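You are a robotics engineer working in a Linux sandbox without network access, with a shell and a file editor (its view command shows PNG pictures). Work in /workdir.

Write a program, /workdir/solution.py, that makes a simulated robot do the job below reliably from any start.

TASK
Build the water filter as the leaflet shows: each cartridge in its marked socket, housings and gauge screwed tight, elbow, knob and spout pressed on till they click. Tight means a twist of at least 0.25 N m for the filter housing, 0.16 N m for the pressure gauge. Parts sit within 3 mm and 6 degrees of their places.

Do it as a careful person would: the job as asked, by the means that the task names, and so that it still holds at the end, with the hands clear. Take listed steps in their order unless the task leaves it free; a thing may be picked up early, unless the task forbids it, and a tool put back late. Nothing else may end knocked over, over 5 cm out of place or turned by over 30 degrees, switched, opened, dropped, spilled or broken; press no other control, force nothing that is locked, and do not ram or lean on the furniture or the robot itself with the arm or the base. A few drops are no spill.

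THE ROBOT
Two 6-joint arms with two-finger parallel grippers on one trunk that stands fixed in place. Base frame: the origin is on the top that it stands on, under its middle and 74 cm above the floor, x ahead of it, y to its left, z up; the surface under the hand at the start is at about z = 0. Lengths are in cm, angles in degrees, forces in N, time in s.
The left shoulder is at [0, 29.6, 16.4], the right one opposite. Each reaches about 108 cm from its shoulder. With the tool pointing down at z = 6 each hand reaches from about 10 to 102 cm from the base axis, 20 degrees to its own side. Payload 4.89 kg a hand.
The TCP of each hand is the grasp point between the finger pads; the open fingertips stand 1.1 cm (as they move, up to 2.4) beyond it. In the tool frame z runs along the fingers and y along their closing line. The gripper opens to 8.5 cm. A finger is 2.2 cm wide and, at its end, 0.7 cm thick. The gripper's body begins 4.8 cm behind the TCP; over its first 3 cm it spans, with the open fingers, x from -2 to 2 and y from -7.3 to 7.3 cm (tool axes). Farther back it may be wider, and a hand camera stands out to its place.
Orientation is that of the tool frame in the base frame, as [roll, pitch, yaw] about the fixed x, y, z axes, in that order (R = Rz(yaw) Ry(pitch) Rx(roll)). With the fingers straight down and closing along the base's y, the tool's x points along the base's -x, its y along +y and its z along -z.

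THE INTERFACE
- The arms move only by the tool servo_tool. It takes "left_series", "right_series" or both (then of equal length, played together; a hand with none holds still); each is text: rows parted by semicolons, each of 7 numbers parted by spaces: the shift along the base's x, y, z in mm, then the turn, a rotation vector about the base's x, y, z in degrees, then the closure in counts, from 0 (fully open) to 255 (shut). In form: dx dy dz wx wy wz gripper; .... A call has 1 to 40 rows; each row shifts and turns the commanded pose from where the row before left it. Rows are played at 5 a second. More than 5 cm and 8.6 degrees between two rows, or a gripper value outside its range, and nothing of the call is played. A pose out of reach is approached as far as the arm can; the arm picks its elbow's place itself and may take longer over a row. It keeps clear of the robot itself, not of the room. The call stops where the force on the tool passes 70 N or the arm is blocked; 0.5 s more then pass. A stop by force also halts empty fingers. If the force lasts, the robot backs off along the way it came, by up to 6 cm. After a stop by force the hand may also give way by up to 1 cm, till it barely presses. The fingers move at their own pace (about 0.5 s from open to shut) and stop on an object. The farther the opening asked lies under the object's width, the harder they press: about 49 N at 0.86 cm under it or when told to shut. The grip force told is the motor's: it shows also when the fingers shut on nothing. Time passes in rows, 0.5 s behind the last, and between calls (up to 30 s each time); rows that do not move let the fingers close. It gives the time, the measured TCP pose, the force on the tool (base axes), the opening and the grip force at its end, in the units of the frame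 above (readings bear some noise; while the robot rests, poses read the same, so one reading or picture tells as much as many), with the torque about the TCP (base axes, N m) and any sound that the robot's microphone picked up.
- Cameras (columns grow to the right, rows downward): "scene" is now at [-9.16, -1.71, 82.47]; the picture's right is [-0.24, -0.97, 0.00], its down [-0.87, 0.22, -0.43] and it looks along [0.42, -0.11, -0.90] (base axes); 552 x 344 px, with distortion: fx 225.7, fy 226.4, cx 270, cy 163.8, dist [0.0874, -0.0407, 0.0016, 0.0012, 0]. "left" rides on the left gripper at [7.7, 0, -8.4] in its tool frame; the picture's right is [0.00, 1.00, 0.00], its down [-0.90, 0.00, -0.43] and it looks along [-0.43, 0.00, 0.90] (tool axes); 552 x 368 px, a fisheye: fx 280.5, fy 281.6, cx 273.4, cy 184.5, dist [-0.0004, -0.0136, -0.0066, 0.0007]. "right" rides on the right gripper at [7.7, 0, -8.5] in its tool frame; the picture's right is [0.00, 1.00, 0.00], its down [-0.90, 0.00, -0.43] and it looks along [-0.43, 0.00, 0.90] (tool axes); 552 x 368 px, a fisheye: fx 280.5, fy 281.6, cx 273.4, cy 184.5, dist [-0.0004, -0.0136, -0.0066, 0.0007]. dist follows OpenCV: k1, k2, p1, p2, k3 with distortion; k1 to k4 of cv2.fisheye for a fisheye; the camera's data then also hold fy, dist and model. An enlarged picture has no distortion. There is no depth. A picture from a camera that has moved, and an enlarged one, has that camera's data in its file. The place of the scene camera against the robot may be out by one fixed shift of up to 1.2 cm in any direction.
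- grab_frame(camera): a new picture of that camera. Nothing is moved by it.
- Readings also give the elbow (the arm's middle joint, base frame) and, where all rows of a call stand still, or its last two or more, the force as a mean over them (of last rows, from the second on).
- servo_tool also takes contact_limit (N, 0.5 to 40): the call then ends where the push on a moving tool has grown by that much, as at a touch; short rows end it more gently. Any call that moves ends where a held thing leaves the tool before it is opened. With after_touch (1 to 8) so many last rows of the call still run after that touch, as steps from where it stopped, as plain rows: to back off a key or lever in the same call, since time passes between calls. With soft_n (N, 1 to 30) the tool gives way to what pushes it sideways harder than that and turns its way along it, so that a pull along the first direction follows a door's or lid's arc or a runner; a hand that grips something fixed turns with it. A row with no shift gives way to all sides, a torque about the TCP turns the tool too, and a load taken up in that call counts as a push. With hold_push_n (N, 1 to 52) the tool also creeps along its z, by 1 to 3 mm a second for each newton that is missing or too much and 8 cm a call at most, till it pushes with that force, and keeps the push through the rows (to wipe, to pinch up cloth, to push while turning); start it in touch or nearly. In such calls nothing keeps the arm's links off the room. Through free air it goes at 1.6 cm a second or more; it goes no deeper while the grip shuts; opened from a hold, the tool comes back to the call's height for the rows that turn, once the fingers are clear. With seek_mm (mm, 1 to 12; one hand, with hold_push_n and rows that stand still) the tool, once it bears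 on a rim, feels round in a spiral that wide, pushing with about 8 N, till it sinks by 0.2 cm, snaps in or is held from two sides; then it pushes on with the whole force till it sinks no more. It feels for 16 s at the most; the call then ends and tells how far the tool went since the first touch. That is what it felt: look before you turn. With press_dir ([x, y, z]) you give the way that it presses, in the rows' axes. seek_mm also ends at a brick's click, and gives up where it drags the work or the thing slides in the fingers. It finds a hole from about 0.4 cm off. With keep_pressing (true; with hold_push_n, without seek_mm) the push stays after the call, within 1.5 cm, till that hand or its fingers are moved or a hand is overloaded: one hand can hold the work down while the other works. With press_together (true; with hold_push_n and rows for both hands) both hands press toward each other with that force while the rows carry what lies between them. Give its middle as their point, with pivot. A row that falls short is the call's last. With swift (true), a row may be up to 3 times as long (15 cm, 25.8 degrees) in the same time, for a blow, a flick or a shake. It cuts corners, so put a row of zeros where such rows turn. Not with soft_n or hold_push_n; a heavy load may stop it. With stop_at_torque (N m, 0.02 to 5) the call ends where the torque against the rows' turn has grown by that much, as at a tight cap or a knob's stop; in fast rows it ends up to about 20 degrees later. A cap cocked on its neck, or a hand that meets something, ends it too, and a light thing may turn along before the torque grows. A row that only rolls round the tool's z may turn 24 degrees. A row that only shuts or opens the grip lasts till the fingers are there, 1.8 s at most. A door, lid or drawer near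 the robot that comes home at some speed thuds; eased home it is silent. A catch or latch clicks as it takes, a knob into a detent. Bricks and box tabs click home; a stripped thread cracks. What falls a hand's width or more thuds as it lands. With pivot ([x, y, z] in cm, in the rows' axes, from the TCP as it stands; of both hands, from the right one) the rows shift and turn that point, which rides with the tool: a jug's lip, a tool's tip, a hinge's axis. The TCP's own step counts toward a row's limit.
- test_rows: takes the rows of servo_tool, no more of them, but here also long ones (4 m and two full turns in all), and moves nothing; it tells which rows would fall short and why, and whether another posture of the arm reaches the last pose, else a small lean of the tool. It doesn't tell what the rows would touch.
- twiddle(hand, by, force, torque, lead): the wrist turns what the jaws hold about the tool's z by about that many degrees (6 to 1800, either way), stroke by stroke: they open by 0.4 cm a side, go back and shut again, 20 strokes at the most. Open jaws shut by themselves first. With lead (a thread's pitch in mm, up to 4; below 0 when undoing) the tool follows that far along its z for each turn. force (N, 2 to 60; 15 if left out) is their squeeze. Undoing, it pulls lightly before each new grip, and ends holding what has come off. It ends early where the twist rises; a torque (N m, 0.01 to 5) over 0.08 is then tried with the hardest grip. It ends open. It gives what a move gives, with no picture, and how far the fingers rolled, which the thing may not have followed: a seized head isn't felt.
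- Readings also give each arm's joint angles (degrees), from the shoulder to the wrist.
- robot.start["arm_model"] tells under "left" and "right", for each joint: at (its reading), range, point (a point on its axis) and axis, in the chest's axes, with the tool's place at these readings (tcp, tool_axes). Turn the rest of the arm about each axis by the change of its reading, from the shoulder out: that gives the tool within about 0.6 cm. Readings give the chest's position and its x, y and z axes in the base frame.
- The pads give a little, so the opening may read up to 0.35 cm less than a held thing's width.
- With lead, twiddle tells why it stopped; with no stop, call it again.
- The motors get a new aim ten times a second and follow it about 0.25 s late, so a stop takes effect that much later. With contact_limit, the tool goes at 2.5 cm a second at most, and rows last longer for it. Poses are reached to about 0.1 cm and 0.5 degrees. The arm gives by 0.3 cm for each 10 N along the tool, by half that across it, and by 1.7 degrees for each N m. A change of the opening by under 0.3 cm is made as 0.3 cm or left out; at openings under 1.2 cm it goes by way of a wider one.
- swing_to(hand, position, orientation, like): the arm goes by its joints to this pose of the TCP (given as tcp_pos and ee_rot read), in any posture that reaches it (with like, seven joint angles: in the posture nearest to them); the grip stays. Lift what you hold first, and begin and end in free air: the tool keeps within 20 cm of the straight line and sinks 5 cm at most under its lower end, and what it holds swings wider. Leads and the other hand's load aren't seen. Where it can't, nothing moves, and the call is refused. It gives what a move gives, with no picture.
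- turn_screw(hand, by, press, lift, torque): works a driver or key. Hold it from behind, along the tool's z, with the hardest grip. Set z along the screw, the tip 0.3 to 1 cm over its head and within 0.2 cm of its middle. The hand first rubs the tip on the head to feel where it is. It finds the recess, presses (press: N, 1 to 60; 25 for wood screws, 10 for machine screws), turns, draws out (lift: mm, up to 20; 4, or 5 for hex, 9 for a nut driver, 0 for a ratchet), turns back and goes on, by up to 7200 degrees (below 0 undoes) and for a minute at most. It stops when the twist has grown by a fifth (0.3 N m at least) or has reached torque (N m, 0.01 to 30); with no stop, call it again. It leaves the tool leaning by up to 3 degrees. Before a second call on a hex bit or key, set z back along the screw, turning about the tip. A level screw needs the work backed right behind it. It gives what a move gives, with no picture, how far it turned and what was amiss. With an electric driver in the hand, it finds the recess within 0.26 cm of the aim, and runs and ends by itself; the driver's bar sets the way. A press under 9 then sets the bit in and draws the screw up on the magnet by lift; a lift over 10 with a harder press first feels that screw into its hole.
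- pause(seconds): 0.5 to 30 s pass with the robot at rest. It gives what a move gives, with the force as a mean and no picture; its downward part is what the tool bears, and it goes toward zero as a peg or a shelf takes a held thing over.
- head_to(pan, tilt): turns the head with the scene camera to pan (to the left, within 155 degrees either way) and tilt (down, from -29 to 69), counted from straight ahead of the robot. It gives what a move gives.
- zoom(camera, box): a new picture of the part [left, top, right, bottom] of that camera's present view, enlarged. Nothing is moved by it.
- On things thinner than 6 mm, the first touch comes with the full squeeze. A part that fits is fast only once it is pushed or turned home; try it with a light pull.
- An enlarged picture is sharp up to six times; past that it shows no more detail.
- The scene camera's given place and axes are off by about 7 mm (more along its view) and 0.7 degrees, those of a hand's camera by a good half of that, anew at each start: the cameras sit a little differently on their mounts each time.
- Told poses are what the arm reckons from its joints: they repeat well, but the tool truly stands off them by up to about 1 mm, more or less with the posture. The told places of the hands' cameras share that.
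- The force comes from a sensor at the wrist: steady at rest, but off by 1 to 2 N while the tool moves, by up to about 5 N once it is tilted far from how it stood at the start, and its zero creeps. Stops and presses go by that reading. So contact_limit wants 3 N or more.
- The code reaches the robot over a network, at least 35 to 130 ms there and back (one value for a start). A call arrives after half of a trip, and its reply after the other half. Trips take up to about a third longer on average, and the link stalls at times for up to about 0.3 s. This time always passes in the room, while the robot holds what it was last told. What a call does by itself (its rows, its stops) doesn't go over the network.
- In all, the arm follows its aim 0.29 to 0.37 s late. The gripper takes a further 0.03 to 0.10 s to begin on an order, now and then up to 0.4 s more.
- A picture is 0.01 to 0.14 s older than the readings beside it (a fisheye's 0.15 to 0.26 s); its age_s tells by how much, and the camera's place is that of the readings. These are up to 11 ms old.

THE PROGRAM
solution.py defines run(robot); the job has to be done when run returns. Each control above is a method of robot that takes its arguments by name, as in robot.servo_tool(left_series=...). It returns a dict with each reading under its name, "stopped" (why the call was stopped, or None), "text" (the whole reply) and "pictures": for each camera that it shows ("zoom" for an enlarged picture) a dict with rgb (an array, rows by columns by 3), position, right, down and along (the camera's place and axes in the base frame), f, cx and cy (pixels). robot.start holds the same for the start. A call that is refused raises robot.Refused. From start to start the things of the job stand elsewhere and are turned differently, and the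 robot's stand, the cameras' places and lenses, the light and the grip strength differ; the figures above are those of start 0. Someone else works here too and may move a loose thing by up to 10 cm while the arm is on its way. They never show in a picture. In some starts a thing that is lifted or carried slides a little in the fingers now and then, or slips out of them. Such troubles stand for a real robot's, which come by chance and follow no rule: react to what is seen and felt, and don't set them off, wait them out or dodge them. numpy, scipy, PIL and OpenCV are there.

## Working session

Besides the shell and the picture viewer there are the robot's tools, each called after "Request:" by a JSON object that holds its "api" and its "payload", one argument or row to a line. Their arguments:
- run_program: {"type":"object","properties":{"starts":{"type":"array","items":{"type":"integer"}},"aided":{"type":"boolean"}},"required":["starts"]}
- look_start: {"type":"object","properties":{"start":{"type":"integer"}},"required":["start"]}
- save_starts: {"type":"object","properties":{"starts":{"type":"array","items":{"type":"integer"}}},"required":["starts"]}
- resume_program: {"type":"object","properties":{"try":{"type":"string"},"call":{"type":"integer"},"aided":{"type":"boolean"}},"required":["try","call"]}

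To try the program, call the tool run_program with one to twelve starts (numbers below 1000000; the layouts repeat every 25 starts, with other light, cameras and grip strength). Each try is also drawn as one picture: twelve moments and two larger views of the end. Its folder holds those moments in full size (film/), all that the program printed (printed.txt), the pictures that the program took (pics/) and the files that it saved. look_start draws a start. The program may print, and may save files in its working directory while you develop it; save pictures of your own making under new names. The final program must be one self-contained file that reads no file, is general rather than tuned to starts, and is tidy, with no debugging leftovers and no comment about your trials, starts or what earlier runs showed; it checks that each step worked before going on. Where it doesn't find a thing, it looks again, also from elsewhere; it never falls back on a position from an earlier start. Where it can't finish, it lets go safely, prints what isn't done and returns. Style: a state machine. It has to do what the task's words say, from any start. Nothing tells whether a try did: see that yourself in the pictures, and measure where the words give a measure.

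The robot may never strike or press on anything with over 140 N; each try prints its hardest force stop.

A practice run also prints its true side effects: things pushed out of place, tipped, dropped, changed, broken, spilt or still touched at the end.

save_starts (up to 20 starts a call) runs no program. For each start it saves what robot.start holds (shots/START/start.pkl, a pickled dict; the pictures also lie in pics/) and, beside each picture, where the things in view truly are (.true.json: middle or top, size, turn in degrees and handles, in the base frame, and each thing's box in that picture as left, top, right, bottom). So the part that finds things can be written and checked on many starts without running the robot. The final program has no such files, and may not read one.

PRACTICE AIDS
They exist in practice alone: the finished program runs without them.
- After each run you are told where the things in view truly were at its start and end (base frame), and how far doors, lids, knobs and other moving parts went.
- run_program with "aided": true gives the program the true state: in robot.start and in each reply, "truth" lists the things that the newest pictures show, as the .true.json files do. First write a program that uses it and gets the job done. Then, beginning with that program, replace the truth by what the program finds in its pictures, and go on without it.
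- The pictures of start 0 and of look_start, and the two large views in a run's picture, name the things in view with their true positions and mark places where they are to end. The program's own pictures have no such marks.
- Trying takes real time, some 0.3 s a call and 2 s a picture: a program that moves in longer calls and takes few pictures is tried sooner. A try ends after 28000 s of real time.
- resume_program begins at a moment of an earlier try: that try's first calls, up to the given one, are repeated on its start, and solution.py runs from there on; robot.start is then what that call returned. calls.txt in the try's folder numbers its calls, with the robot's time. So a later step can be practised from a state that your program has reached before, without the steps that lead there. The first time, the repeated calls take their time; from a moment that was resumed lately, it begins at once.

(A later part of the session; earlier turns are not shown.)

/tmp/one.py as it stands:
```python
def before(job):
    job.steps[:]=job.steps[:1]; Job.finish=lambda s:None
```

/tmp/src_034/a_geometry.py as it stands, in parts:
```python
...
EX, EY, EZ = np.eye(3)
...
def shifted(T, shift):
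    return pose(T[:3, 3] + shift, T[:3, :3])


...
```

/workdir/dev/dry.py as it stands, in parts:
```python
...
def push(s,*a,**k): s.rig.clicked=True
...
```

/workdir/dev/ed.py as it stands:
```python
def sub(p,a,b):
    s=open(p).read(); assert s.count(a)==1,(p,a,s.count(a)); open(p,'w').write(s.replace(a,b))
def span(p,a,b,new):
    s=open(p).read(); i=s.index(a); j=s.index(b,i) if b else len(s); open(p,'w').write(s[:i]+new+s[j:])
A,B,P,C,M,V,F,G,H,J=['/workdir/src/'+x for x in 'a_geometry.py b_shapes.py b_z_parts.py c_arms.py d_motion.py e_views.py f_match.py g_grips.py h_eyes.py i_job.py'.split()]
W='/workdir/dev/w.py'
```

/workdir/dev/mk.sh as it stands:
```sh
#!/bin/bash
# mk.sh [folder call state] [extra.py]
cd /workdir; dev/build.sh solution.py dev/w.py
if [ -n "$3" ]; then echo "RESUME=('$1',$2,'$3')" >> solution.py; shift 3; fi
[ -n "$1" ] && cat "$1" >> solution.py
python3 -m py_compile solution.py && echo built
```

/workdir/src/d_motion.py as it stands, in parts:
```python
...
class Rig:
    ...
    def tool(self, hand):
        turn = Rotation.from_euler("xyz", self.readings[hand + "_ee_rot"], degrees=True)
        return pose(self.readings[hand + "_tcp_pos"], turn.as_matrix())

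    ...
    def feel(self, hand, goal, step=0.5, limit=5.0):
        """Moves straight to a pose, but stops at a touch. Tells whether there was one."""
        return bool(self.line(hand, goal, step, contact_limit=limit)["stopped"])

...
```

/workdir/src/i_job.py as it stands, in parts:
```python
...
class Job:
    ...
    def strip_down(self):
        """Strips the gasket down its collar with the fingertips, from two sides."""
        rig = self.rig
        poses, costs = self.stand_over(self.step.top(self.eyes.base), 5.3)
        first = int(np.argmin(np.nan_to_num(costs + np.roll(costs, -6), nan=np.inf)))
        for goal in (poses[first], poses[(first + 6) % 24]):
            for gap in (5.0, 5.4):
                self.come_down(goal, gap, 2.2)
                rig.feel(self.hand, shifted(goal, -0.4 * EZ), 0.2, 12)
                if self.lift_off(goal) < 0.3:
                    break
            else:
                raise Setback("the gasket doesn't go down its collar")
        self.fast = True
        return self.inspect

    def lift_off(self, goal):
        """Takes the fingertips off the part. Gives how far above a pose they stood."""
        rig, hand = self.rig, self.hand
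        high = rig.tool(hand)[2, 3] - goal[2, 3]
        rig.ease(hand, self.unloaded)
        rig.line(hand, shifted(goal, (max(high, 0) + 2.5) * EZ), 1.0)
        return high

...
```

Request:
{"api": "resume_program", "payload": {
  "try": "034_start24",
  "call": 152,
  "aided": true
}}

```text
start 24: the program ran to its end; ended at 543 s after 64 calls; force stops 0; side effects: none; picture: runs/035_start24/film.png
truly, at the start (base frame, cm): filter base middle [28.8, 8.7, 2.7], turned -88.0 degrees; rubber gasket middle [26.5, 47.5, 1.8], turned -101.0 degrees; sediment cartridge middle [41.8, 17.0, 5.0], turned -151.0 degrees; rubber gasket middle [24.9, 39.1, 1.8], turned -101.0 degrees; carbon cartridge middle [25.4, 56.8, 5.0], turned 140.0 degrees; rubber gasket middle [23.3, 30.8, 1.8], turned -101.0 degrees; mineral cartridge middle [40.5, 41.1, 5.0], turned 83.0 degrees; mesh strainer middle [27.0, -19.6, 1.3], turned -109.0 degrees; filter housing middle [51.0, -19.2, 2.9], turned 23.0 degrees; filter housing middle [37.3, -18.7, 2.9], turned -102.0 degrees; filter housing middle [47.2, -32.6, 2.9], turned 26.0 degrees; inlet elbow middle [42.1, 7.4, 0.9], turned -165.0 degrees; pressure gauge middle [34.1, -30.7, 1.5], turned 156.0 degrees; tap knob middle [13.2, -3.9, 1.4], turned -37.0 degrees; swan-neck spout middle [3.0, -24.5, 0.7], turned 108.0 degrees; water filter leaflet middle [60.0, 18.9, 13.3], turned -90.0 degrees
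truly, at the end (base frame, cm): filter base middle [28.8, 8.7, 2.7], turned -88.0 degrees; rubber gasket middle [26.5, 47.5, 1.8], turned -101.0 degrees; sediment cartridge middle [41.8, 17.0, 5.0], turned -151.0 degrees; rubber gasket middle [24.9, 39.1, 1.8], turned -101.0 degrees; carbon cartridge middle [25.4, 56.8, 5.0], turned 140.0 degrees; rubber gasket middle [31.4, 17.3, 3.4], turned -148.0 degrees; mineral cartridge middle [40.5, 41.1, 5.0], turned 83.0 degrees; mesh strainer middle [27.0, -19.6, 1.3], turned -109.0 degrees; filter housing middle [51.0, -19.2, 2.9], turned 23.0 degrees; filter housing middle [37.3, -18.7, 2.9], turned -102.0 degrees; filter housing middle [47.2, -32.6, 2.9], turned 26.0 degrees; inlet elbow middle [42.1, 7.4, 0.9], turned -165.0 degrees; pressure gauge middle [34.1, -30.7, 1.5], turned 156.0 degrees; tap knob middle [13.2, -3.9, 1.4], turned -37.0 degrees; swan-neck spout middle [3.0, -24.5, 0.7], turned 108.0 degrees; water filter leaflet middle [60.0, 18.9, 13.3], turned -90.0 degrees
  in strip_down #161
setback: the gasket doesn't go down its collar
  in strip_down #180
setback: the gasket doesn't go down its collar
end #216 t543 cpu8 left 0 mem 202
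```

```bash
cd /workdir; cut -c1-175 runs/035_start24/log.txt | sed 's/stopped in row/SR/; s/(right hand): touch.*//' | head -100; ls runs/035_start24/pics | head -30; cat /tmp/dry.txt
```

```text
STRIP_DOWN #152 t401 cpu1 gasket
      #153 r n1 [29.08, 15.85, 9.6] [-180.0, 0.4, -57.8] F [0.5, -0.2, -0.4] T [0.02, 0.08, 0.0] g 5.0 0.2 
      #154 l n27 [34.11, 80.05, 38.01] [179.9, 0.0, -110.3] F [0.1, -0.1, -0.3] T [0.02, -0.02, 0.0] g 8.53 0.0 
      #155 r n8 [31.3, 17.29, 7.73] [179.9, -0.1, -105.3] F [0.5, 0.1, 0.2] T [-0.03, 0.08, 0.01] g 5.0 0.1 
      #156 r n13 contac=12 [31.33, 17.32, 6.34] [179.9, -0.1, -105.2] F [0.8, -0.5, 0.0] T [0.06, 0.11, 0.01] g 5.0 0.0 ['SR 12 
      #157 r n3 [31.32, 17.19, 8.85] [179.9, 0.0, -105.2] F [0.7, -0.2, -0.7] T [0.01, 0.11, -0.01] g 5.0 0.1 
    lift_off #157 high 0.80
      #158 r n1 [31.32, 17.19, 8.84] [179.9, -0.1, -105.2] F [0.6, 0.1, -0.1] T [-0.01, 0.1, -0.01] g 5.4 0.0 
      #159 r n2 [31.28, 17.3, 7.76] [179.9, -0.1, -105.2] F [0.6, -0.1, 0.5] T [0.0, 0.1, 0.02] g 5.4 0.1 
      #160 r n14 contac=12 [31.35, 17.31, 6.11] [-180.0, -0.1, -105.2] F [-0.1, 0.2, 0.7] T [0.0, 0.02, 0.0] g 5.4 0.2 ['SR 14 
      #161 r n3 [31.21, 17.33, 8.63] [180.0, 0.0, -104.7] F [0.2, 0.2, -0.4] T [-0.03, 0.03, -0.03] g 5.4 0.0 
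    lift_off #161 high 0.57
  !! Setback("the gasket doesn't go down its collar") [('strip_down', 2225)]
RECOVER #161 t423 cpu1 gasket
      #162 r n1 [31.21, 17.33, 8.62] [180.0, 0.0, -104.7] F [0.3, 0.1, -0.4] T [0.0, 0.05, -0.01] g 6.4 0.1 
      #163 r n4 [31.21, 17.34, 13.59] [180.0, 0.0, -104.7] F [0.3, 0.0, -0.1] T [0.01, 0.05, -0.03] g 6.4 0.0 
      #164 r n1 [31.19, 17.33, 14.62] [180.0, 0.0, -104.7] F [0.3, -0.2, -0.4] T [0.02, 0.07, -0.01] g 6.4 0.0 
      #165 r n31 [34.1, -80.02, 37.94] [-179.9, 0.0, 110.0] F [0.6, 0.1, 0.4] T [-0.01, 0.12, -0.01] g 6.4 0.1 
      #166 l n22 [33.42, 6.06, 36.49] [179.9, -14.6, 149.6] F [0.1, 1.8, 0.3] T [-0.26, -0.01, 0.09] g 8.53 0.1 
    find base ['0.72 [28.7  8.7  2.6]', '0.43 [28.7  8.7  2.7]', '0.37 [34.7  9.3  2.6]'] 1s
INSPECT #167 t439 cpu3 gasket
      #168 r n1 [34.15, -80.01, 37.93] [-179.8, 0.0, 110.1] F [0.8, 0.4, 0.4] T [-0.05, 0.15, 0.01] g 6.4 0.0 
      #169 l n22 [34.06, 80.01, 37.98] [-179.9, 0.2, -110.2] F [-0.7, 0.7, 0.7] T [-0.09, -0.12, 0.01] g 8.53 0.0 
      #170 r n29 [38.56, 14.18, 15.77] [148.1, 2.4, -121.3] F [1.5, 1.1, -0.6] T [-0.05, 0.28, 0.19] g 6.4 0.0 
    anchor #171 0.75 moved [ 0.1   0.15 -0.  ] [-0.  -0.   0.3] nudges ['[-0.04  0.15  0.01]'] err [ 0.01  0.13 -0.09]
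    seating #172 gasket 0.56 views 1 off [0.04 0.14 0.57] err [-0.09 -0.05 -0.69]
STRIP_DOWN #172 t453 cpu3 gasket
      #173 r n1 [38.58, 14.17, 15.77] [148.0, 2.4, -121.4] F [1.6, 1.1, -0.6] T [-0.06, 0.3, 0.19] g 5.0 0.1 
      #174 r n7 [31.21, 17.34, 7.73] [-179.9, 0.3, -149.8] F [0.6, -0.4, 0.4] T [0.07, 0.1, -0.01] g 5.0 0.1 
      #175 r n13 contac=12 [31.21, 17.36, 6.23] [-179.7, 0.5, -149.7] F [0.0, 0.6, 1.9] T [-0.03, 0.03, 0.01] g 5.0 0.0 ['SR 12 
      #176 r n3 [31.19, 17.33, 8.71] [179.7, -0.3, -150.1] F [0.6, 0.3, 0.1] T [-0.04, 0.11, 0.0] g 5.0 0.2 
    lift_off #176 high 0.69
      #177 r n1 [31.19, 17.33, 8.7] [179.8, -0.2, -150.1] F [0.8, 0.3, 0.4] T [-0.03, 0.12, -0.01] g 5.4 0.2 
      #178 r n2 [31.2, 17.32, 7.73] [179.8, -0.2, -150.1] F [0.3, 0.2, 0.5] T [-0.04, 0.04, 0.0] g 5.4 0.2 
      #179 r n13 contac=12 [31.21, 17.43, 5.98] [179.8, -0.2, -150.1] F [0.2, 1.4, 1.3] T [-0.03, 0.07, -0.01] g 5.4 1.4 ['SR 13 
      #180 r n3 [31.23, 17.26, 8.48] [179.8, -0.2, -150.1] F [0.3, 0.2, 0.3] T [-0.03, 0.07, -0.02] g 5.4 0.0 
    lift_off #180 high 0.44
  !! Setback("the gasket doesn't go down its collar") [('strip_down', 2225)]
RECOVER #180 t469 cpu4 gasket
      #181 r n1 [31.23, 17.27, 8.47] [-179.7, -0.3, -150.1] F [0.4, -0.2, 0.2] T [0.02, 0.07, 0.0] g 6.4 0.1 
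      #182 r n5 [31.19, 17.29, 14.51] [-179.8, -0.3, -150.1] F [0.5, 0.0, 0.0] T [0.0, 0.08, 0.0] g 6.4 0.0 
      #183 r n1 [31.18, 17.28, 14.48] [-179.7, -0.3, -150.1] F [0.5, -0.2, 0.3] T [0.04, 0.07, -0.01] g 6.4 0.1 
      #184 r n31 [34.07, -80.0, 37.95] [-179.8, -0.4, 110.1] F [0.6, -0.5, 0.4] T [0.09, 0.12, 0.0] g 6.4 0.0 
      #185 l n22 [33.39, 6.07, 36.53] [179.8, -14.3, 149.9] F [0.6, 1.7, -0.2] T [-0.22, 0.07, 0.08] g 8.53 0.1 
    find base ['0.72 [28.7  8.7  2.7]', '0.42 [28.7  8.7  2.7]', '0.41 [29.3  0.6  2.7]'] 0s
INSPECT #186 t485 cpu5 gasket
      #187 r n1 [34.12, -79.99, 37.95] [-179.7, -0.4, 110.1] F [0.9, -0.1, 0.3] T [0.03, 0.16, 0.0] g 6.4 0.0 
      #188 l n22 [34.12, 80.05, 37.98] [-180.0, 0.3, -110.1] F [-0.1, 0.6, 0.3] T [-0.08, -0.05, 0.01] g 8.53 0.1 
      #189 r n29 [38.45, 14.12, 15.79] [148.0, 1.9, -121.3] F [1.2, 1.0, -0.3] T [-0.07, 0.24, 0.15] g 6.4 0.0 
    anchor #190 0.72 moved [ 0.15 -0.02  0.  ] [0. 0. 0.] nudges ['[-0.01 -0.    0.02]'] err [ 0.04 -0.02 -0.05]
    seating #191 gasket 0.60 views 1 off [0.08 0.11 0.65] err [-0.01 -0.21 -0.55]
STRIP_DOWN #191 t500 cpu6 gasket
      #192 r n1 [38.47, 14.1, 15.8] [147.9, 1.9, -121.4] F [1.3, 1.0, -0.5] T [-0.05, 0.25, 0.17] g 5.0 0.0 
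      #193 r n6 [31.36, 17.18, 7.79] [-179.9, -0.1, -135.1] F [0.6, -0.3, 0.5] T [0.07, 0.1, 0.0] g 5.0 0.1 
      #194 r n2 [31.31, 17.16, 7.75] [-180.0, -0.1, -135.0] F [0.7, -0.3, 0.7] T [0.03, 0.11, 0.01] g 5.0 0.0 
      #195 r n13 contac=12 [31.29, 17.24, 6.08] [-180.0, -0.2, -135.0] F [1.1, -0.9, 1.8] T [0.03, 0.12, 0.01] g 5.0 0.0 ['SR 13 
      #196 r n3 [31.29, 17.08, 8.55] [-180.0, -0.1, -135.0] F [0.5, -0.3, -0.1] T [0.04, 0.09, -0.01] g 5.0 0.1 
    lift_off #196 high 0.50
      #197 r n1 [31.29, 17.08, 8.55] [-180.0, -0.1, -135.0] F [1.1, -0.3, -0.1] T [0.04, 0.18, -0.01] g 5.4 0.1 
      #198 r n2 [31.23, 17.25, 7.77] [-180.0, -0.1, -135.0] F [0.7, 0.2, 0.2] T [-0.03, 0.1, 0.0] g 5.4 0.1 
      #199 r n2 [31.32, 17.21, 7.79] [-180.0, -0.1, -135.0] F [0.3, -0.3, 0.5] T [0.03, 0.06, 0.01] g 5.4 0.1 
      #200 r n14 contac=12 [31.38, 17.18, 5.84] [179.9, 0.0, -135.0] F [1.6, -1.6, 0.8] T [0.0, -0.04, 0.02] g 5.4 1.0 ['SR 14 
      #201 r n3 [31.23, 17.17, 8.4] [179.8, 0.0, -135.0] F [0.7, -0.5, -0.4] T [0.08, 0.1, -0.02] g 5.4 0.1 
    lift_off #201 high 0.26
      #202 r n1 [31.23, 17.17, 8.41] [-180.0, 0.5, -135.0] F [0.6, -0.6, -0.3] T [0.07, 0.09, -0.04] g 5.0 0.1 
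      #203 r n14 [31.23, 17.18, 7.74] [-179.7, 0.4, -45.0] F [0.1, 0.3, 0.4] T [-0.05, 0.02, 0.01] g 5.0 0.1 
      #204 r n2 [31.3, 17.2, 7.76] [-179.7, 0.4, -45.1] F [0.1, -0.3, 0.4] T [0.04, 0.04, 0.01] g 5.0 0.1 
      #205 r n13 contac=12 [31.29, 17.23, 5.91] [-179.7, 0.3, -45.0] F [0.2, -0.9, 1.6] T [0.03, 0.1, 0.01] g 5.0 1.0 ['SR 13 
      #206 r n3 [31.29, 17.2, 8.4] [-179.8, -0.1, -45.0] F [0.8, -0.3, 0.1] T [0.05, 0.14, -0.01] g 5.0 0.0 
    lift_off #206 high 0.33
      #207 r n1 [31.29, 17.2, 8.4] [-179.8, -0.1, -45.0] F [0.7, -0.3, 0.2] T [0.05, 0.11, -0.01] g 5.4 0.1 
      #208 r n2 [31.28, 17.17, 7.77] [-179.9, -0.1, -45.0] F [0.3, 0.2, -0.1] T [-0.03, 0.08, 0.01] g 5.4 0.1 
      #209 r n13 contac=12 [31.3, 17.15, 5.45] [-179.5, -0.1, -45.0] F [-0.9, -1.4, 8.1] T [0.2, 0.02, 0.02] g 5.45 2.5 
      #210 r n1 [31.26, 17.14, 5.5] [-179.6, -0.2, -45.1] F [2.2, 0.5, 2.4] T [0.05, 0.1, 0.01] g 5.45 1.6 
      #211 r n3 [31.29, 17.17, 7.93] [179.3, -0.2, -45.1] F [0.7, -0.4, -0.6] T [0.05, 0.11, -0.01] g 5.4 0.0 
    lift_off #211 high -0.13
INSPECT #211 t537 cpu7 gasket
      #212 r n5 [31.27, 17.18, 13.86] [178.9, 0.0, -45.1] F [0.7, 0.0, -0.3] T [0.0, 0.12, -0.02] g 5.4 0.0 
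      #213 r n5 [33.19, 13.9, 17.59] [179.5, 21.3, -60.1] F [0.4, 0.5, -0.6] T [0.0, 0.13, 0.06] g 5.4 0.1 
    anchor #214 0.77 moved [ 0.02 -0.02 -0.  ] [-0.   0.  -0.1] nudges ['[-0.   -0.01  0.01]'] err [ 0.06 -0.05 -0.05]
    seating #215 gasket 0.57 views 1 off [0.07 0.09 0.19] err [-0.08 -0.14 -0.15]
TICK_OFF #215 t541 cpu8 gasket
      #216 r n1 [33.21, 13.91, 17.58] [179.0, 21.3, -60.2] F [0.9, 0.7, -0.8] T [-0.02, 0.21, 0.08] g 5.4 0.0 
NEXT_STEP #216 t543 cpu8 
203_zoom.json
203_zoom.png
207_zoom.json
207_zoom.png
208_zoom.json
208_zoom.png
223_zoom.json
223_zoom.png
228_zoom.json
228_zoom.png
229_zoom.json
229_zoom.png
253_zoom.json
253_zoom.png
254_zoom.json
254_zoom.png
0 OK t1363 cpu52 lack [] elb La12 ASIDE  
1 OK t1368 cpu99 lack [] gas Lt0 ASIDE gas Rt51 gas Lt51 hou Ls0 Rt0 nowatch elb Ls0 Rt22 nowatch  
2 OK t1399 cpu61 lack [] gas Rt12 ASIDE gas Lt32 ASIDE  
3 OK t1371 cpu56 lack [] elb Le12 ASIDE  
4 OK t1395 cpu50 lack ['board']   
6 OK t1218 cpu38 lack ['board', 'knob', 'strainer'] elb La12 ASIDE  
5 OK t1302 cpu51 lack ['board']   
8 OK t1333 cpu50 lack ['board'] spo Rs0 Lt22 nowatch  
7 OK t1338 cpu63 lack ['board'] gas Lt0 ASIDE min Rt0 nowatch  
9 OK t1355 cpu65 lack [] hou Rs0 Lt0 nowatch elb Re0 ASIDE  
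10 OK t1370 cpu61 lack ['board'] spo Rs0 Lt22 nowatch  
12 OK t1342 cpu48 lack []   
11 OK t1358 cpu79 lack [] gas Lt0 ASIDE spo Rs0 Lt22 nowatch  
13 OK t1315 cpu68 lack []   
15 OK t1320 cpu47 lack ['board']   
14 OK t1396 cpu148 lack ['board'] gas Lt0 nowatch min Lt0 nowatch hou Rs0 Lt0 nowatch kno Lt0 nowatch spo Rs0 Lt12 nowatch  
```

```bash
cd /workdir && python3 -c "
from PIL import Image
fs=['runs/035_start24/pics/%d_zoom.png'%k for k in (208,229,254)]
ims=[Image.open(f).convert('RGB') for f in fs]; print([i.size for i in ims])
W=sum(i.size[0] for i in ims); m=Image.new('RGB',(W,max(i.size[1] for i in ims))); x=0
for i in ims: m.paste(i,(x,0)); x+=i.size[0]
m.save('/tmp/m.png')"
```

```text
[(552, 552), (552, 552), (552, 552)]
```

View /tmp/m.png

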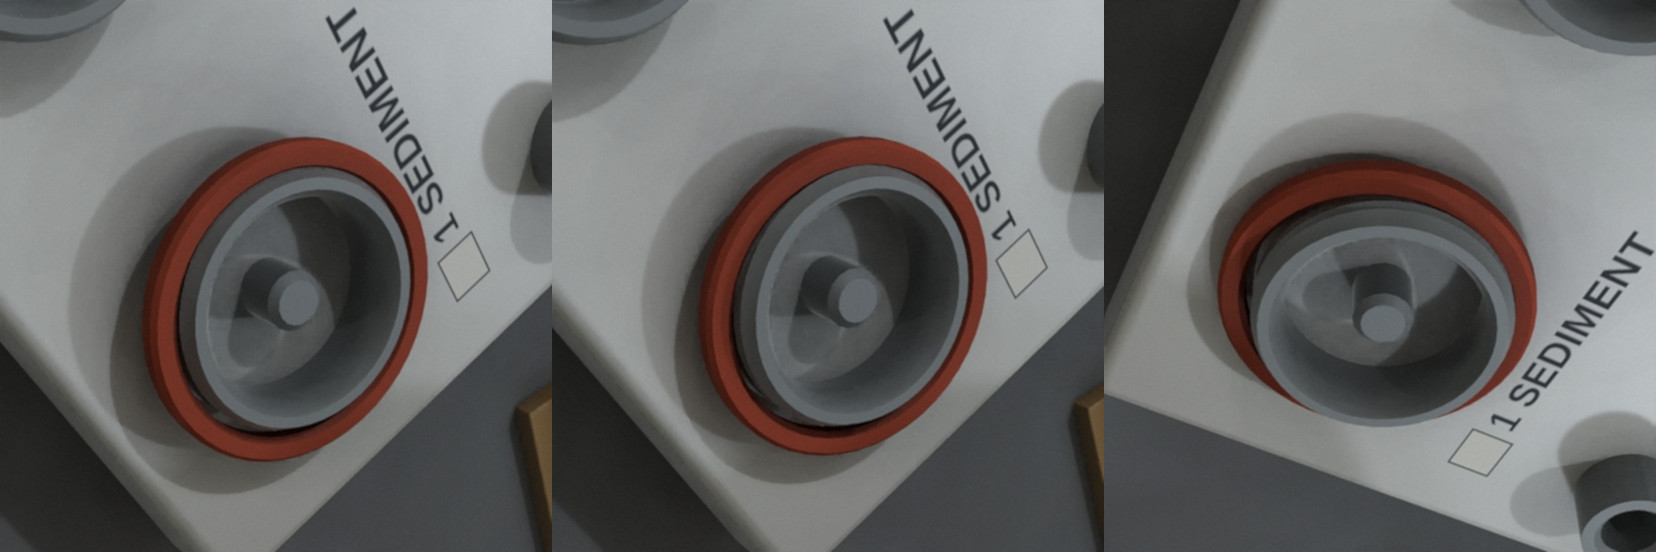

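```bash
cd /workdir && python3 - <<'E'
exec(open('/workdir/dev/ed.py').read())
sub(J,'''                rig.feel(self.hand, shifted(goal, -0.4 * EZ), 0.2, 12)
                if self.lift_off(goal) < 0.3:
''','''                rig.feel(self.hand, shifted(goal, -0.4 * EZ), 0.2, 8)
                for newtons in (20, 35, 50):
                    if rig.tool(self.hand)[2, 3] > goal[2, 3] + 0.05:
                        self.push(newtons)
                if self.lift_off(goal) < 0.2:
''')
E
dev/mk.sh 034_start24 152 strip_down /tmp/one.py
```

```text
built
```

Request:
{"api": "resume_program", "payload": {
  "try": "034_start24",
  "call": 152,
  "aided": true
}}

```text
start 24: the program ran to its end; ended at 447 s after 26 calls; force stops 0; side effects: none; picture: runs/036_start24/film.png
truly, at the start (base frame, cm): filter base middle [28.8, 8.7, 2.7], turned -88.0 degrees; rubber gasket middle [26.5, 47.5, 1.8], turned -101.0 degrees; sediment cartridge middle [41.8, 17.0, 5.0], turned -151.0 degrees; rubber gasket middle [24.9, 39.1, 1.8], turned -101.0 degrees; carbon cartridge middle [25.4, 56.8, 5.0], turned 140.0 degrees; rubber gasket middle [23.3, 30.8, 1.8], turned -101.0 degrees; mineral cartridge middle [40.5, 41.1, 5.0], turned 83.0 degrees; mesh strainer middle [27.0, -19.6, 1.3], turned -109.0 degrees; filter housing middle [51.0, -19.2, 2.9], turned 23.0 degrees; filter housing middle [37.3, -18.7, 2.9], turned -102.0 degrees; filter housing middle [47.2, -32.6, 2.9], turned 26.0 degrees; inlet elbow middle [42.1, 7.4, 0.9], turned -165.0 degrees; pressure gauge middle [34.1, -30.7, 1.5], turned 156.0 degrees; tap knob middle [13.2, -3.9, 1.4], turned -37.0 degrees; swan-neck spout middle [3.0, -24.5, 0.7], turned 108.0 degrees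; water filter leaflet middle [60.0, 18.9, 13.3], turned -90.0 degrees
truly, at the end (base frame, cm): filter base middle [28.8, 8.7, 2.7], turned -88.0 degrees; rubber gasket middle [26.5, 47.5, 1.8], turned -101.0 degrees; sediment cartridge middle [41.8, 17.0, 5.0], turned -151.0 degrees; rubber gasket middle [24.9, 39.1, 1.8], turned -101.0 degrees; carbon cartridge middle [25.4, 56.8, 5.0], turned 140.0 degrees; rubber gasket middle [31.3, 17.4, 3.3], turned -148.0 degrees; mineral cartridge middle [40.5, 41.1, 5.0], turned 83.0 degrees; mesh strainer middle [27.0, -19.6, 1.3], turned -109.0 degrees; filter housing middle [51.0, -19.2, 2.9], turned 23.0 degrees; filter housing middle [37.3, -18.7, 2.9], turned -102.0 degrees; filter housing middle [47.2, -32.6, 2.9], turned 26.0 degrees; inlet elbow middle [42.1, 7.4, 0.9], turned -165.0 degrees; tap knob middle [13.2, -3.9, 1.4], turned -37.0 degrees; swan-neck spout middle [3.0, -24.5, 0.7], turned 108.0 degrees; water filter leaflet middle [60.0, 18.9, 13.3], turned -90.0 degrees; gasket rest middle [24.9, 39.1, 0.8], turned -101.0 degrees
end #178 t447 cpu2 left 0 mem 192
```

```bash
cd /workdir && cut -c1-175 runs/036_start24/log.txt | sed 's/stopped in row/SR/; s/(right hand): touch.*//' | head -60; tail -n +17 /tmp/dry.txt
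```

```text
STRIP_DOWN #152 t401 cpu0 gasket
      #153 r n1 [29.08, 15.85, 9.6] [-180.0, 0.4, -57.8] F [0.9, -0.2, -0.2] T [0.03, 0.14, -0.01] g 5.0 0.2 
      #154 l n27 [34.14, 80.07, 37.99] [-180.0, 0.2, -110.4] F [-0.2, -0.2, -0.4] T [0.03, -0.04, 0.0] g 8.53 0.0 
      #155 r n8 [31.31, 17.23, 7.7] [179.9, -0.1, -104.9] F [0.3, -0.6, 0.3] T [0.07, 0.05, 0.02] g 5.0 0.1 
      #156 r n2 [31.36, 17.26, 7.76] [179.9, -0.1, -104.8] F [0.0, -0.4, 0.1] T [0.04, 0.01, 0.0] g 5.0 0.1 
      #157 r n2 [31.31, 17.34, 7.74] [179.9, -0.1, -104.8] F [0.5, 0.1, 0.6] T [-0.03, 0.08, -0.01] g 5.0 0.1 
      #158 r n14 contac=8 [31.35, 17.39, 6.41] [179.9, -0.1, -104.8] F [0.4, -0.2, 0.4] T [0.03, 0.06, 0.01] g 5.0 0.0 ['SR 11 
      #159 r n6 hold_p=20 [31.39, 17.4, 5.64] [180.0, 0.1, -104.8] F [0.4, -1.7, 12.5] T [0.01, 0.07, 0.01] g 5.04 2.4 
    push #159 20 N foot 4.58 (entered 4.70 home 3.00) click False
      #160 r n6 hold_p=35 [31.38, 17.41, 5.53] [180.0, 0.0, -104.8] F [-2.7, -8.1, 35.1] T [-0.15, 0.38, 0.01] g 5.08 10.0 
    push #160 35 N foot 4.58 (entered 4.70 home 3.00) click False
      #161 r n1 [31.38, 17.41, 5.58] [179.9, 0.2, -104.8] F [2.1, 5.0, 10.5] T [0.07, -0.06, 0.01] g 4.91 2.1 
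      #162 r n1 [31.34, 17.34, 5.61] [180.0, 0.0, -104.6] F [1.1, 0.0, 0.9] T [0.02, 0.07, 0.03] g 4.89 0.8 ['SR 1 (right hand): the held thing left the tool; the 
      #163 r n3 [31.34, 17.34, 7.99] [179.9, 0.1, -105.2] F [0.4, -0.4, -0.3] T [0.07, 0.05, -0.01] g 4.89 0.2 
    lift_off #163 high -0.01
      #164 r n1 [31.34, 17.34, 7.99] [179.9, 0.1, -105.2] F [0.7, -0.5, -0.4] T [0.07, 0.09, -0.01] g 4.89 0.0 
      #165 r n14 [31.24, 17.31, 7.85] [179.8, 0.1, -15.2] F [0.4, 0.0, 0.2] T [0.0, 0.07, -0.01] g 4.89 0.0 
      #166 r n2 [31.23, 17.31, 7.8] [179.8, 0.1, -15.3] F [0.4, 0.1, 0.5] T [-0.02, 0.07, 0.0] g 4.89 0.1 
      #167 r n2 [31.33, 17.34, 7.72] [179.8, 0.1, -15.3] F [0.4, -0.4, -0.2] T [0.06, 0.05, 0.01] g 4.89 0.2 
      #168 r n13 contac=8 [31.29, 17.32, 5.6] [179.9, 0.1, -15.3] F [0.6, -0.3, 1.5] T [-0.03, 0.08, 0.01] g 4.89 0.3 ['SR 13 
      #169 r n6 hold_p=20 [31.34, 17.39, 5.54] [179.7, 0.0, -15.3] F [-2.9, -5.0, 21.5] T [-0.24, 0.2, -0.01] g 5.04 7.9 
    push #169 20 N foot 4.58 (entered 4.70 home 3.00) click False
      #170 r n1 [31.31, 17.32, 5.59] [180.0, 0.1, -15.3] F [1.3, 1.1, 6.0] T [-0.02, 0.14, 0.0] g 4.89 0.6 
      #171 r n1 [31.32, 17.34, 5.62] [179.5, 0.1, -15.3] F [-0.3, -0.9, 3.4] T [0.08, 0.05, 0.0] g 4.89 0.5 
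      #172 r n1 [31.24, 17.3, 5.63] [179.4, 0.1, -15.3] F [0.8, -0.3, 0.7] T [0.05, 0.1, 0.01] g 4.89 0.5 
      #173 r n3 [31.39, 17.24, 7.92] [179.3, 0.2, -14.8] F [1.0, -0.3, 0.1] T [0.03, 0.14, -0.02] g 4.89 0.0 
    lift_off #173 high 0.00
INSPECT #173 t442 cpu1 gasket
      #174 r n5 [31.36, 17.22, 14.87] [178.6, 0.3, -14.8] F [0.4, -0.2, -0.4] T [0.01, 0.06, -0.01] g 4.89 0.1 
      #175 r n5 [34.59, 15.38, 17.59] [179.4, 21.5, -30.1] F [0.6, 0.7, -0.8] T [-0.04, 0.15, 0.07] g 4.89 0.0 
    anchor #176 0.59 moved [ 0.02 -0.1   0.  ] [0.  0.  0.3] nudges ['[ 0.12 -0.02  0.04]'] err [ 0.06 -0.   -0.09]
    seating #177 gasket 0.60 views 1 off [0.1  0.15 0.1 ] err [ 0.   -0.19 -0.08]
TICK_OFF #177 t445 cpu2 gasket
      #178 r n1 [34.61, 15.39, 17.56] [179.0, 21.7, -29.7] F [0.6, 0.9, -0.6] T [-0.07, 0.16, 0.08] g 4.89 0.1 
NEXT_STEP #178 t447 cpu2 
16 OK t1427 cpu77 lack [] gas Lt12 ASIDE elb Ls0 Rt22 nowatch  
17 OK t1350 cpu67 lack [] gas Rt51 str Rt0 nowatch elb Le0 ASIDE elb Ls0 Rt22 nowatch  
18 OK t1350 cpu77 lack ['board'] spo Rs0 Lt12 nowatch  
19 OK t1368 cpu46 lack ['board']   
21 OK t1365 cpu44 lack ['board'] spo Rs0 Lt22 nowatch  
20 OK t1347 cpu64 lack [] gas Lt0 ASIDE elb Rs0 Lt22 nowatch  
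22 OK t1171 cpu41 lack ['board', 'elbow', 'strainer'] spo Rs0 Lt22 nowatch  
23 OK t1288 cpu46 lack ['board', 'strainer'] gas Lt0 ASIDE elb Le0 ASIDE  
24 OK t1347 cpu65 lack [] sed Rt0 nowatch str Rt0 nowatch elb Ls0 Rt22 nowatch  
```

```bash
cd /workdir && python3 - <<'E'
exec(open('/workdir/dev/ed.py').read())
sub(J,"for gap in (5.0, 5.4):","for gap in (5.1, 5.45):")
sub(J,"goal[2, 3] + 0.05:","goal[2, 3] + 0.1:")
sub(J,'"""Strips the gasket down its collar with the fingertips, from two sides."""','"""Strips the gasket down its collar with the fingertips, from two sides, as firmly as it takes."""')
E
dev/mk.sh; rm -rf /tmp/src_037; cp -r src /tmp/src_037; df -h /workdir | tail -1; du -sh runs
```

```text
built
/dev/vda        252G  5.0G   77G   7% /
3.5G	runs
```

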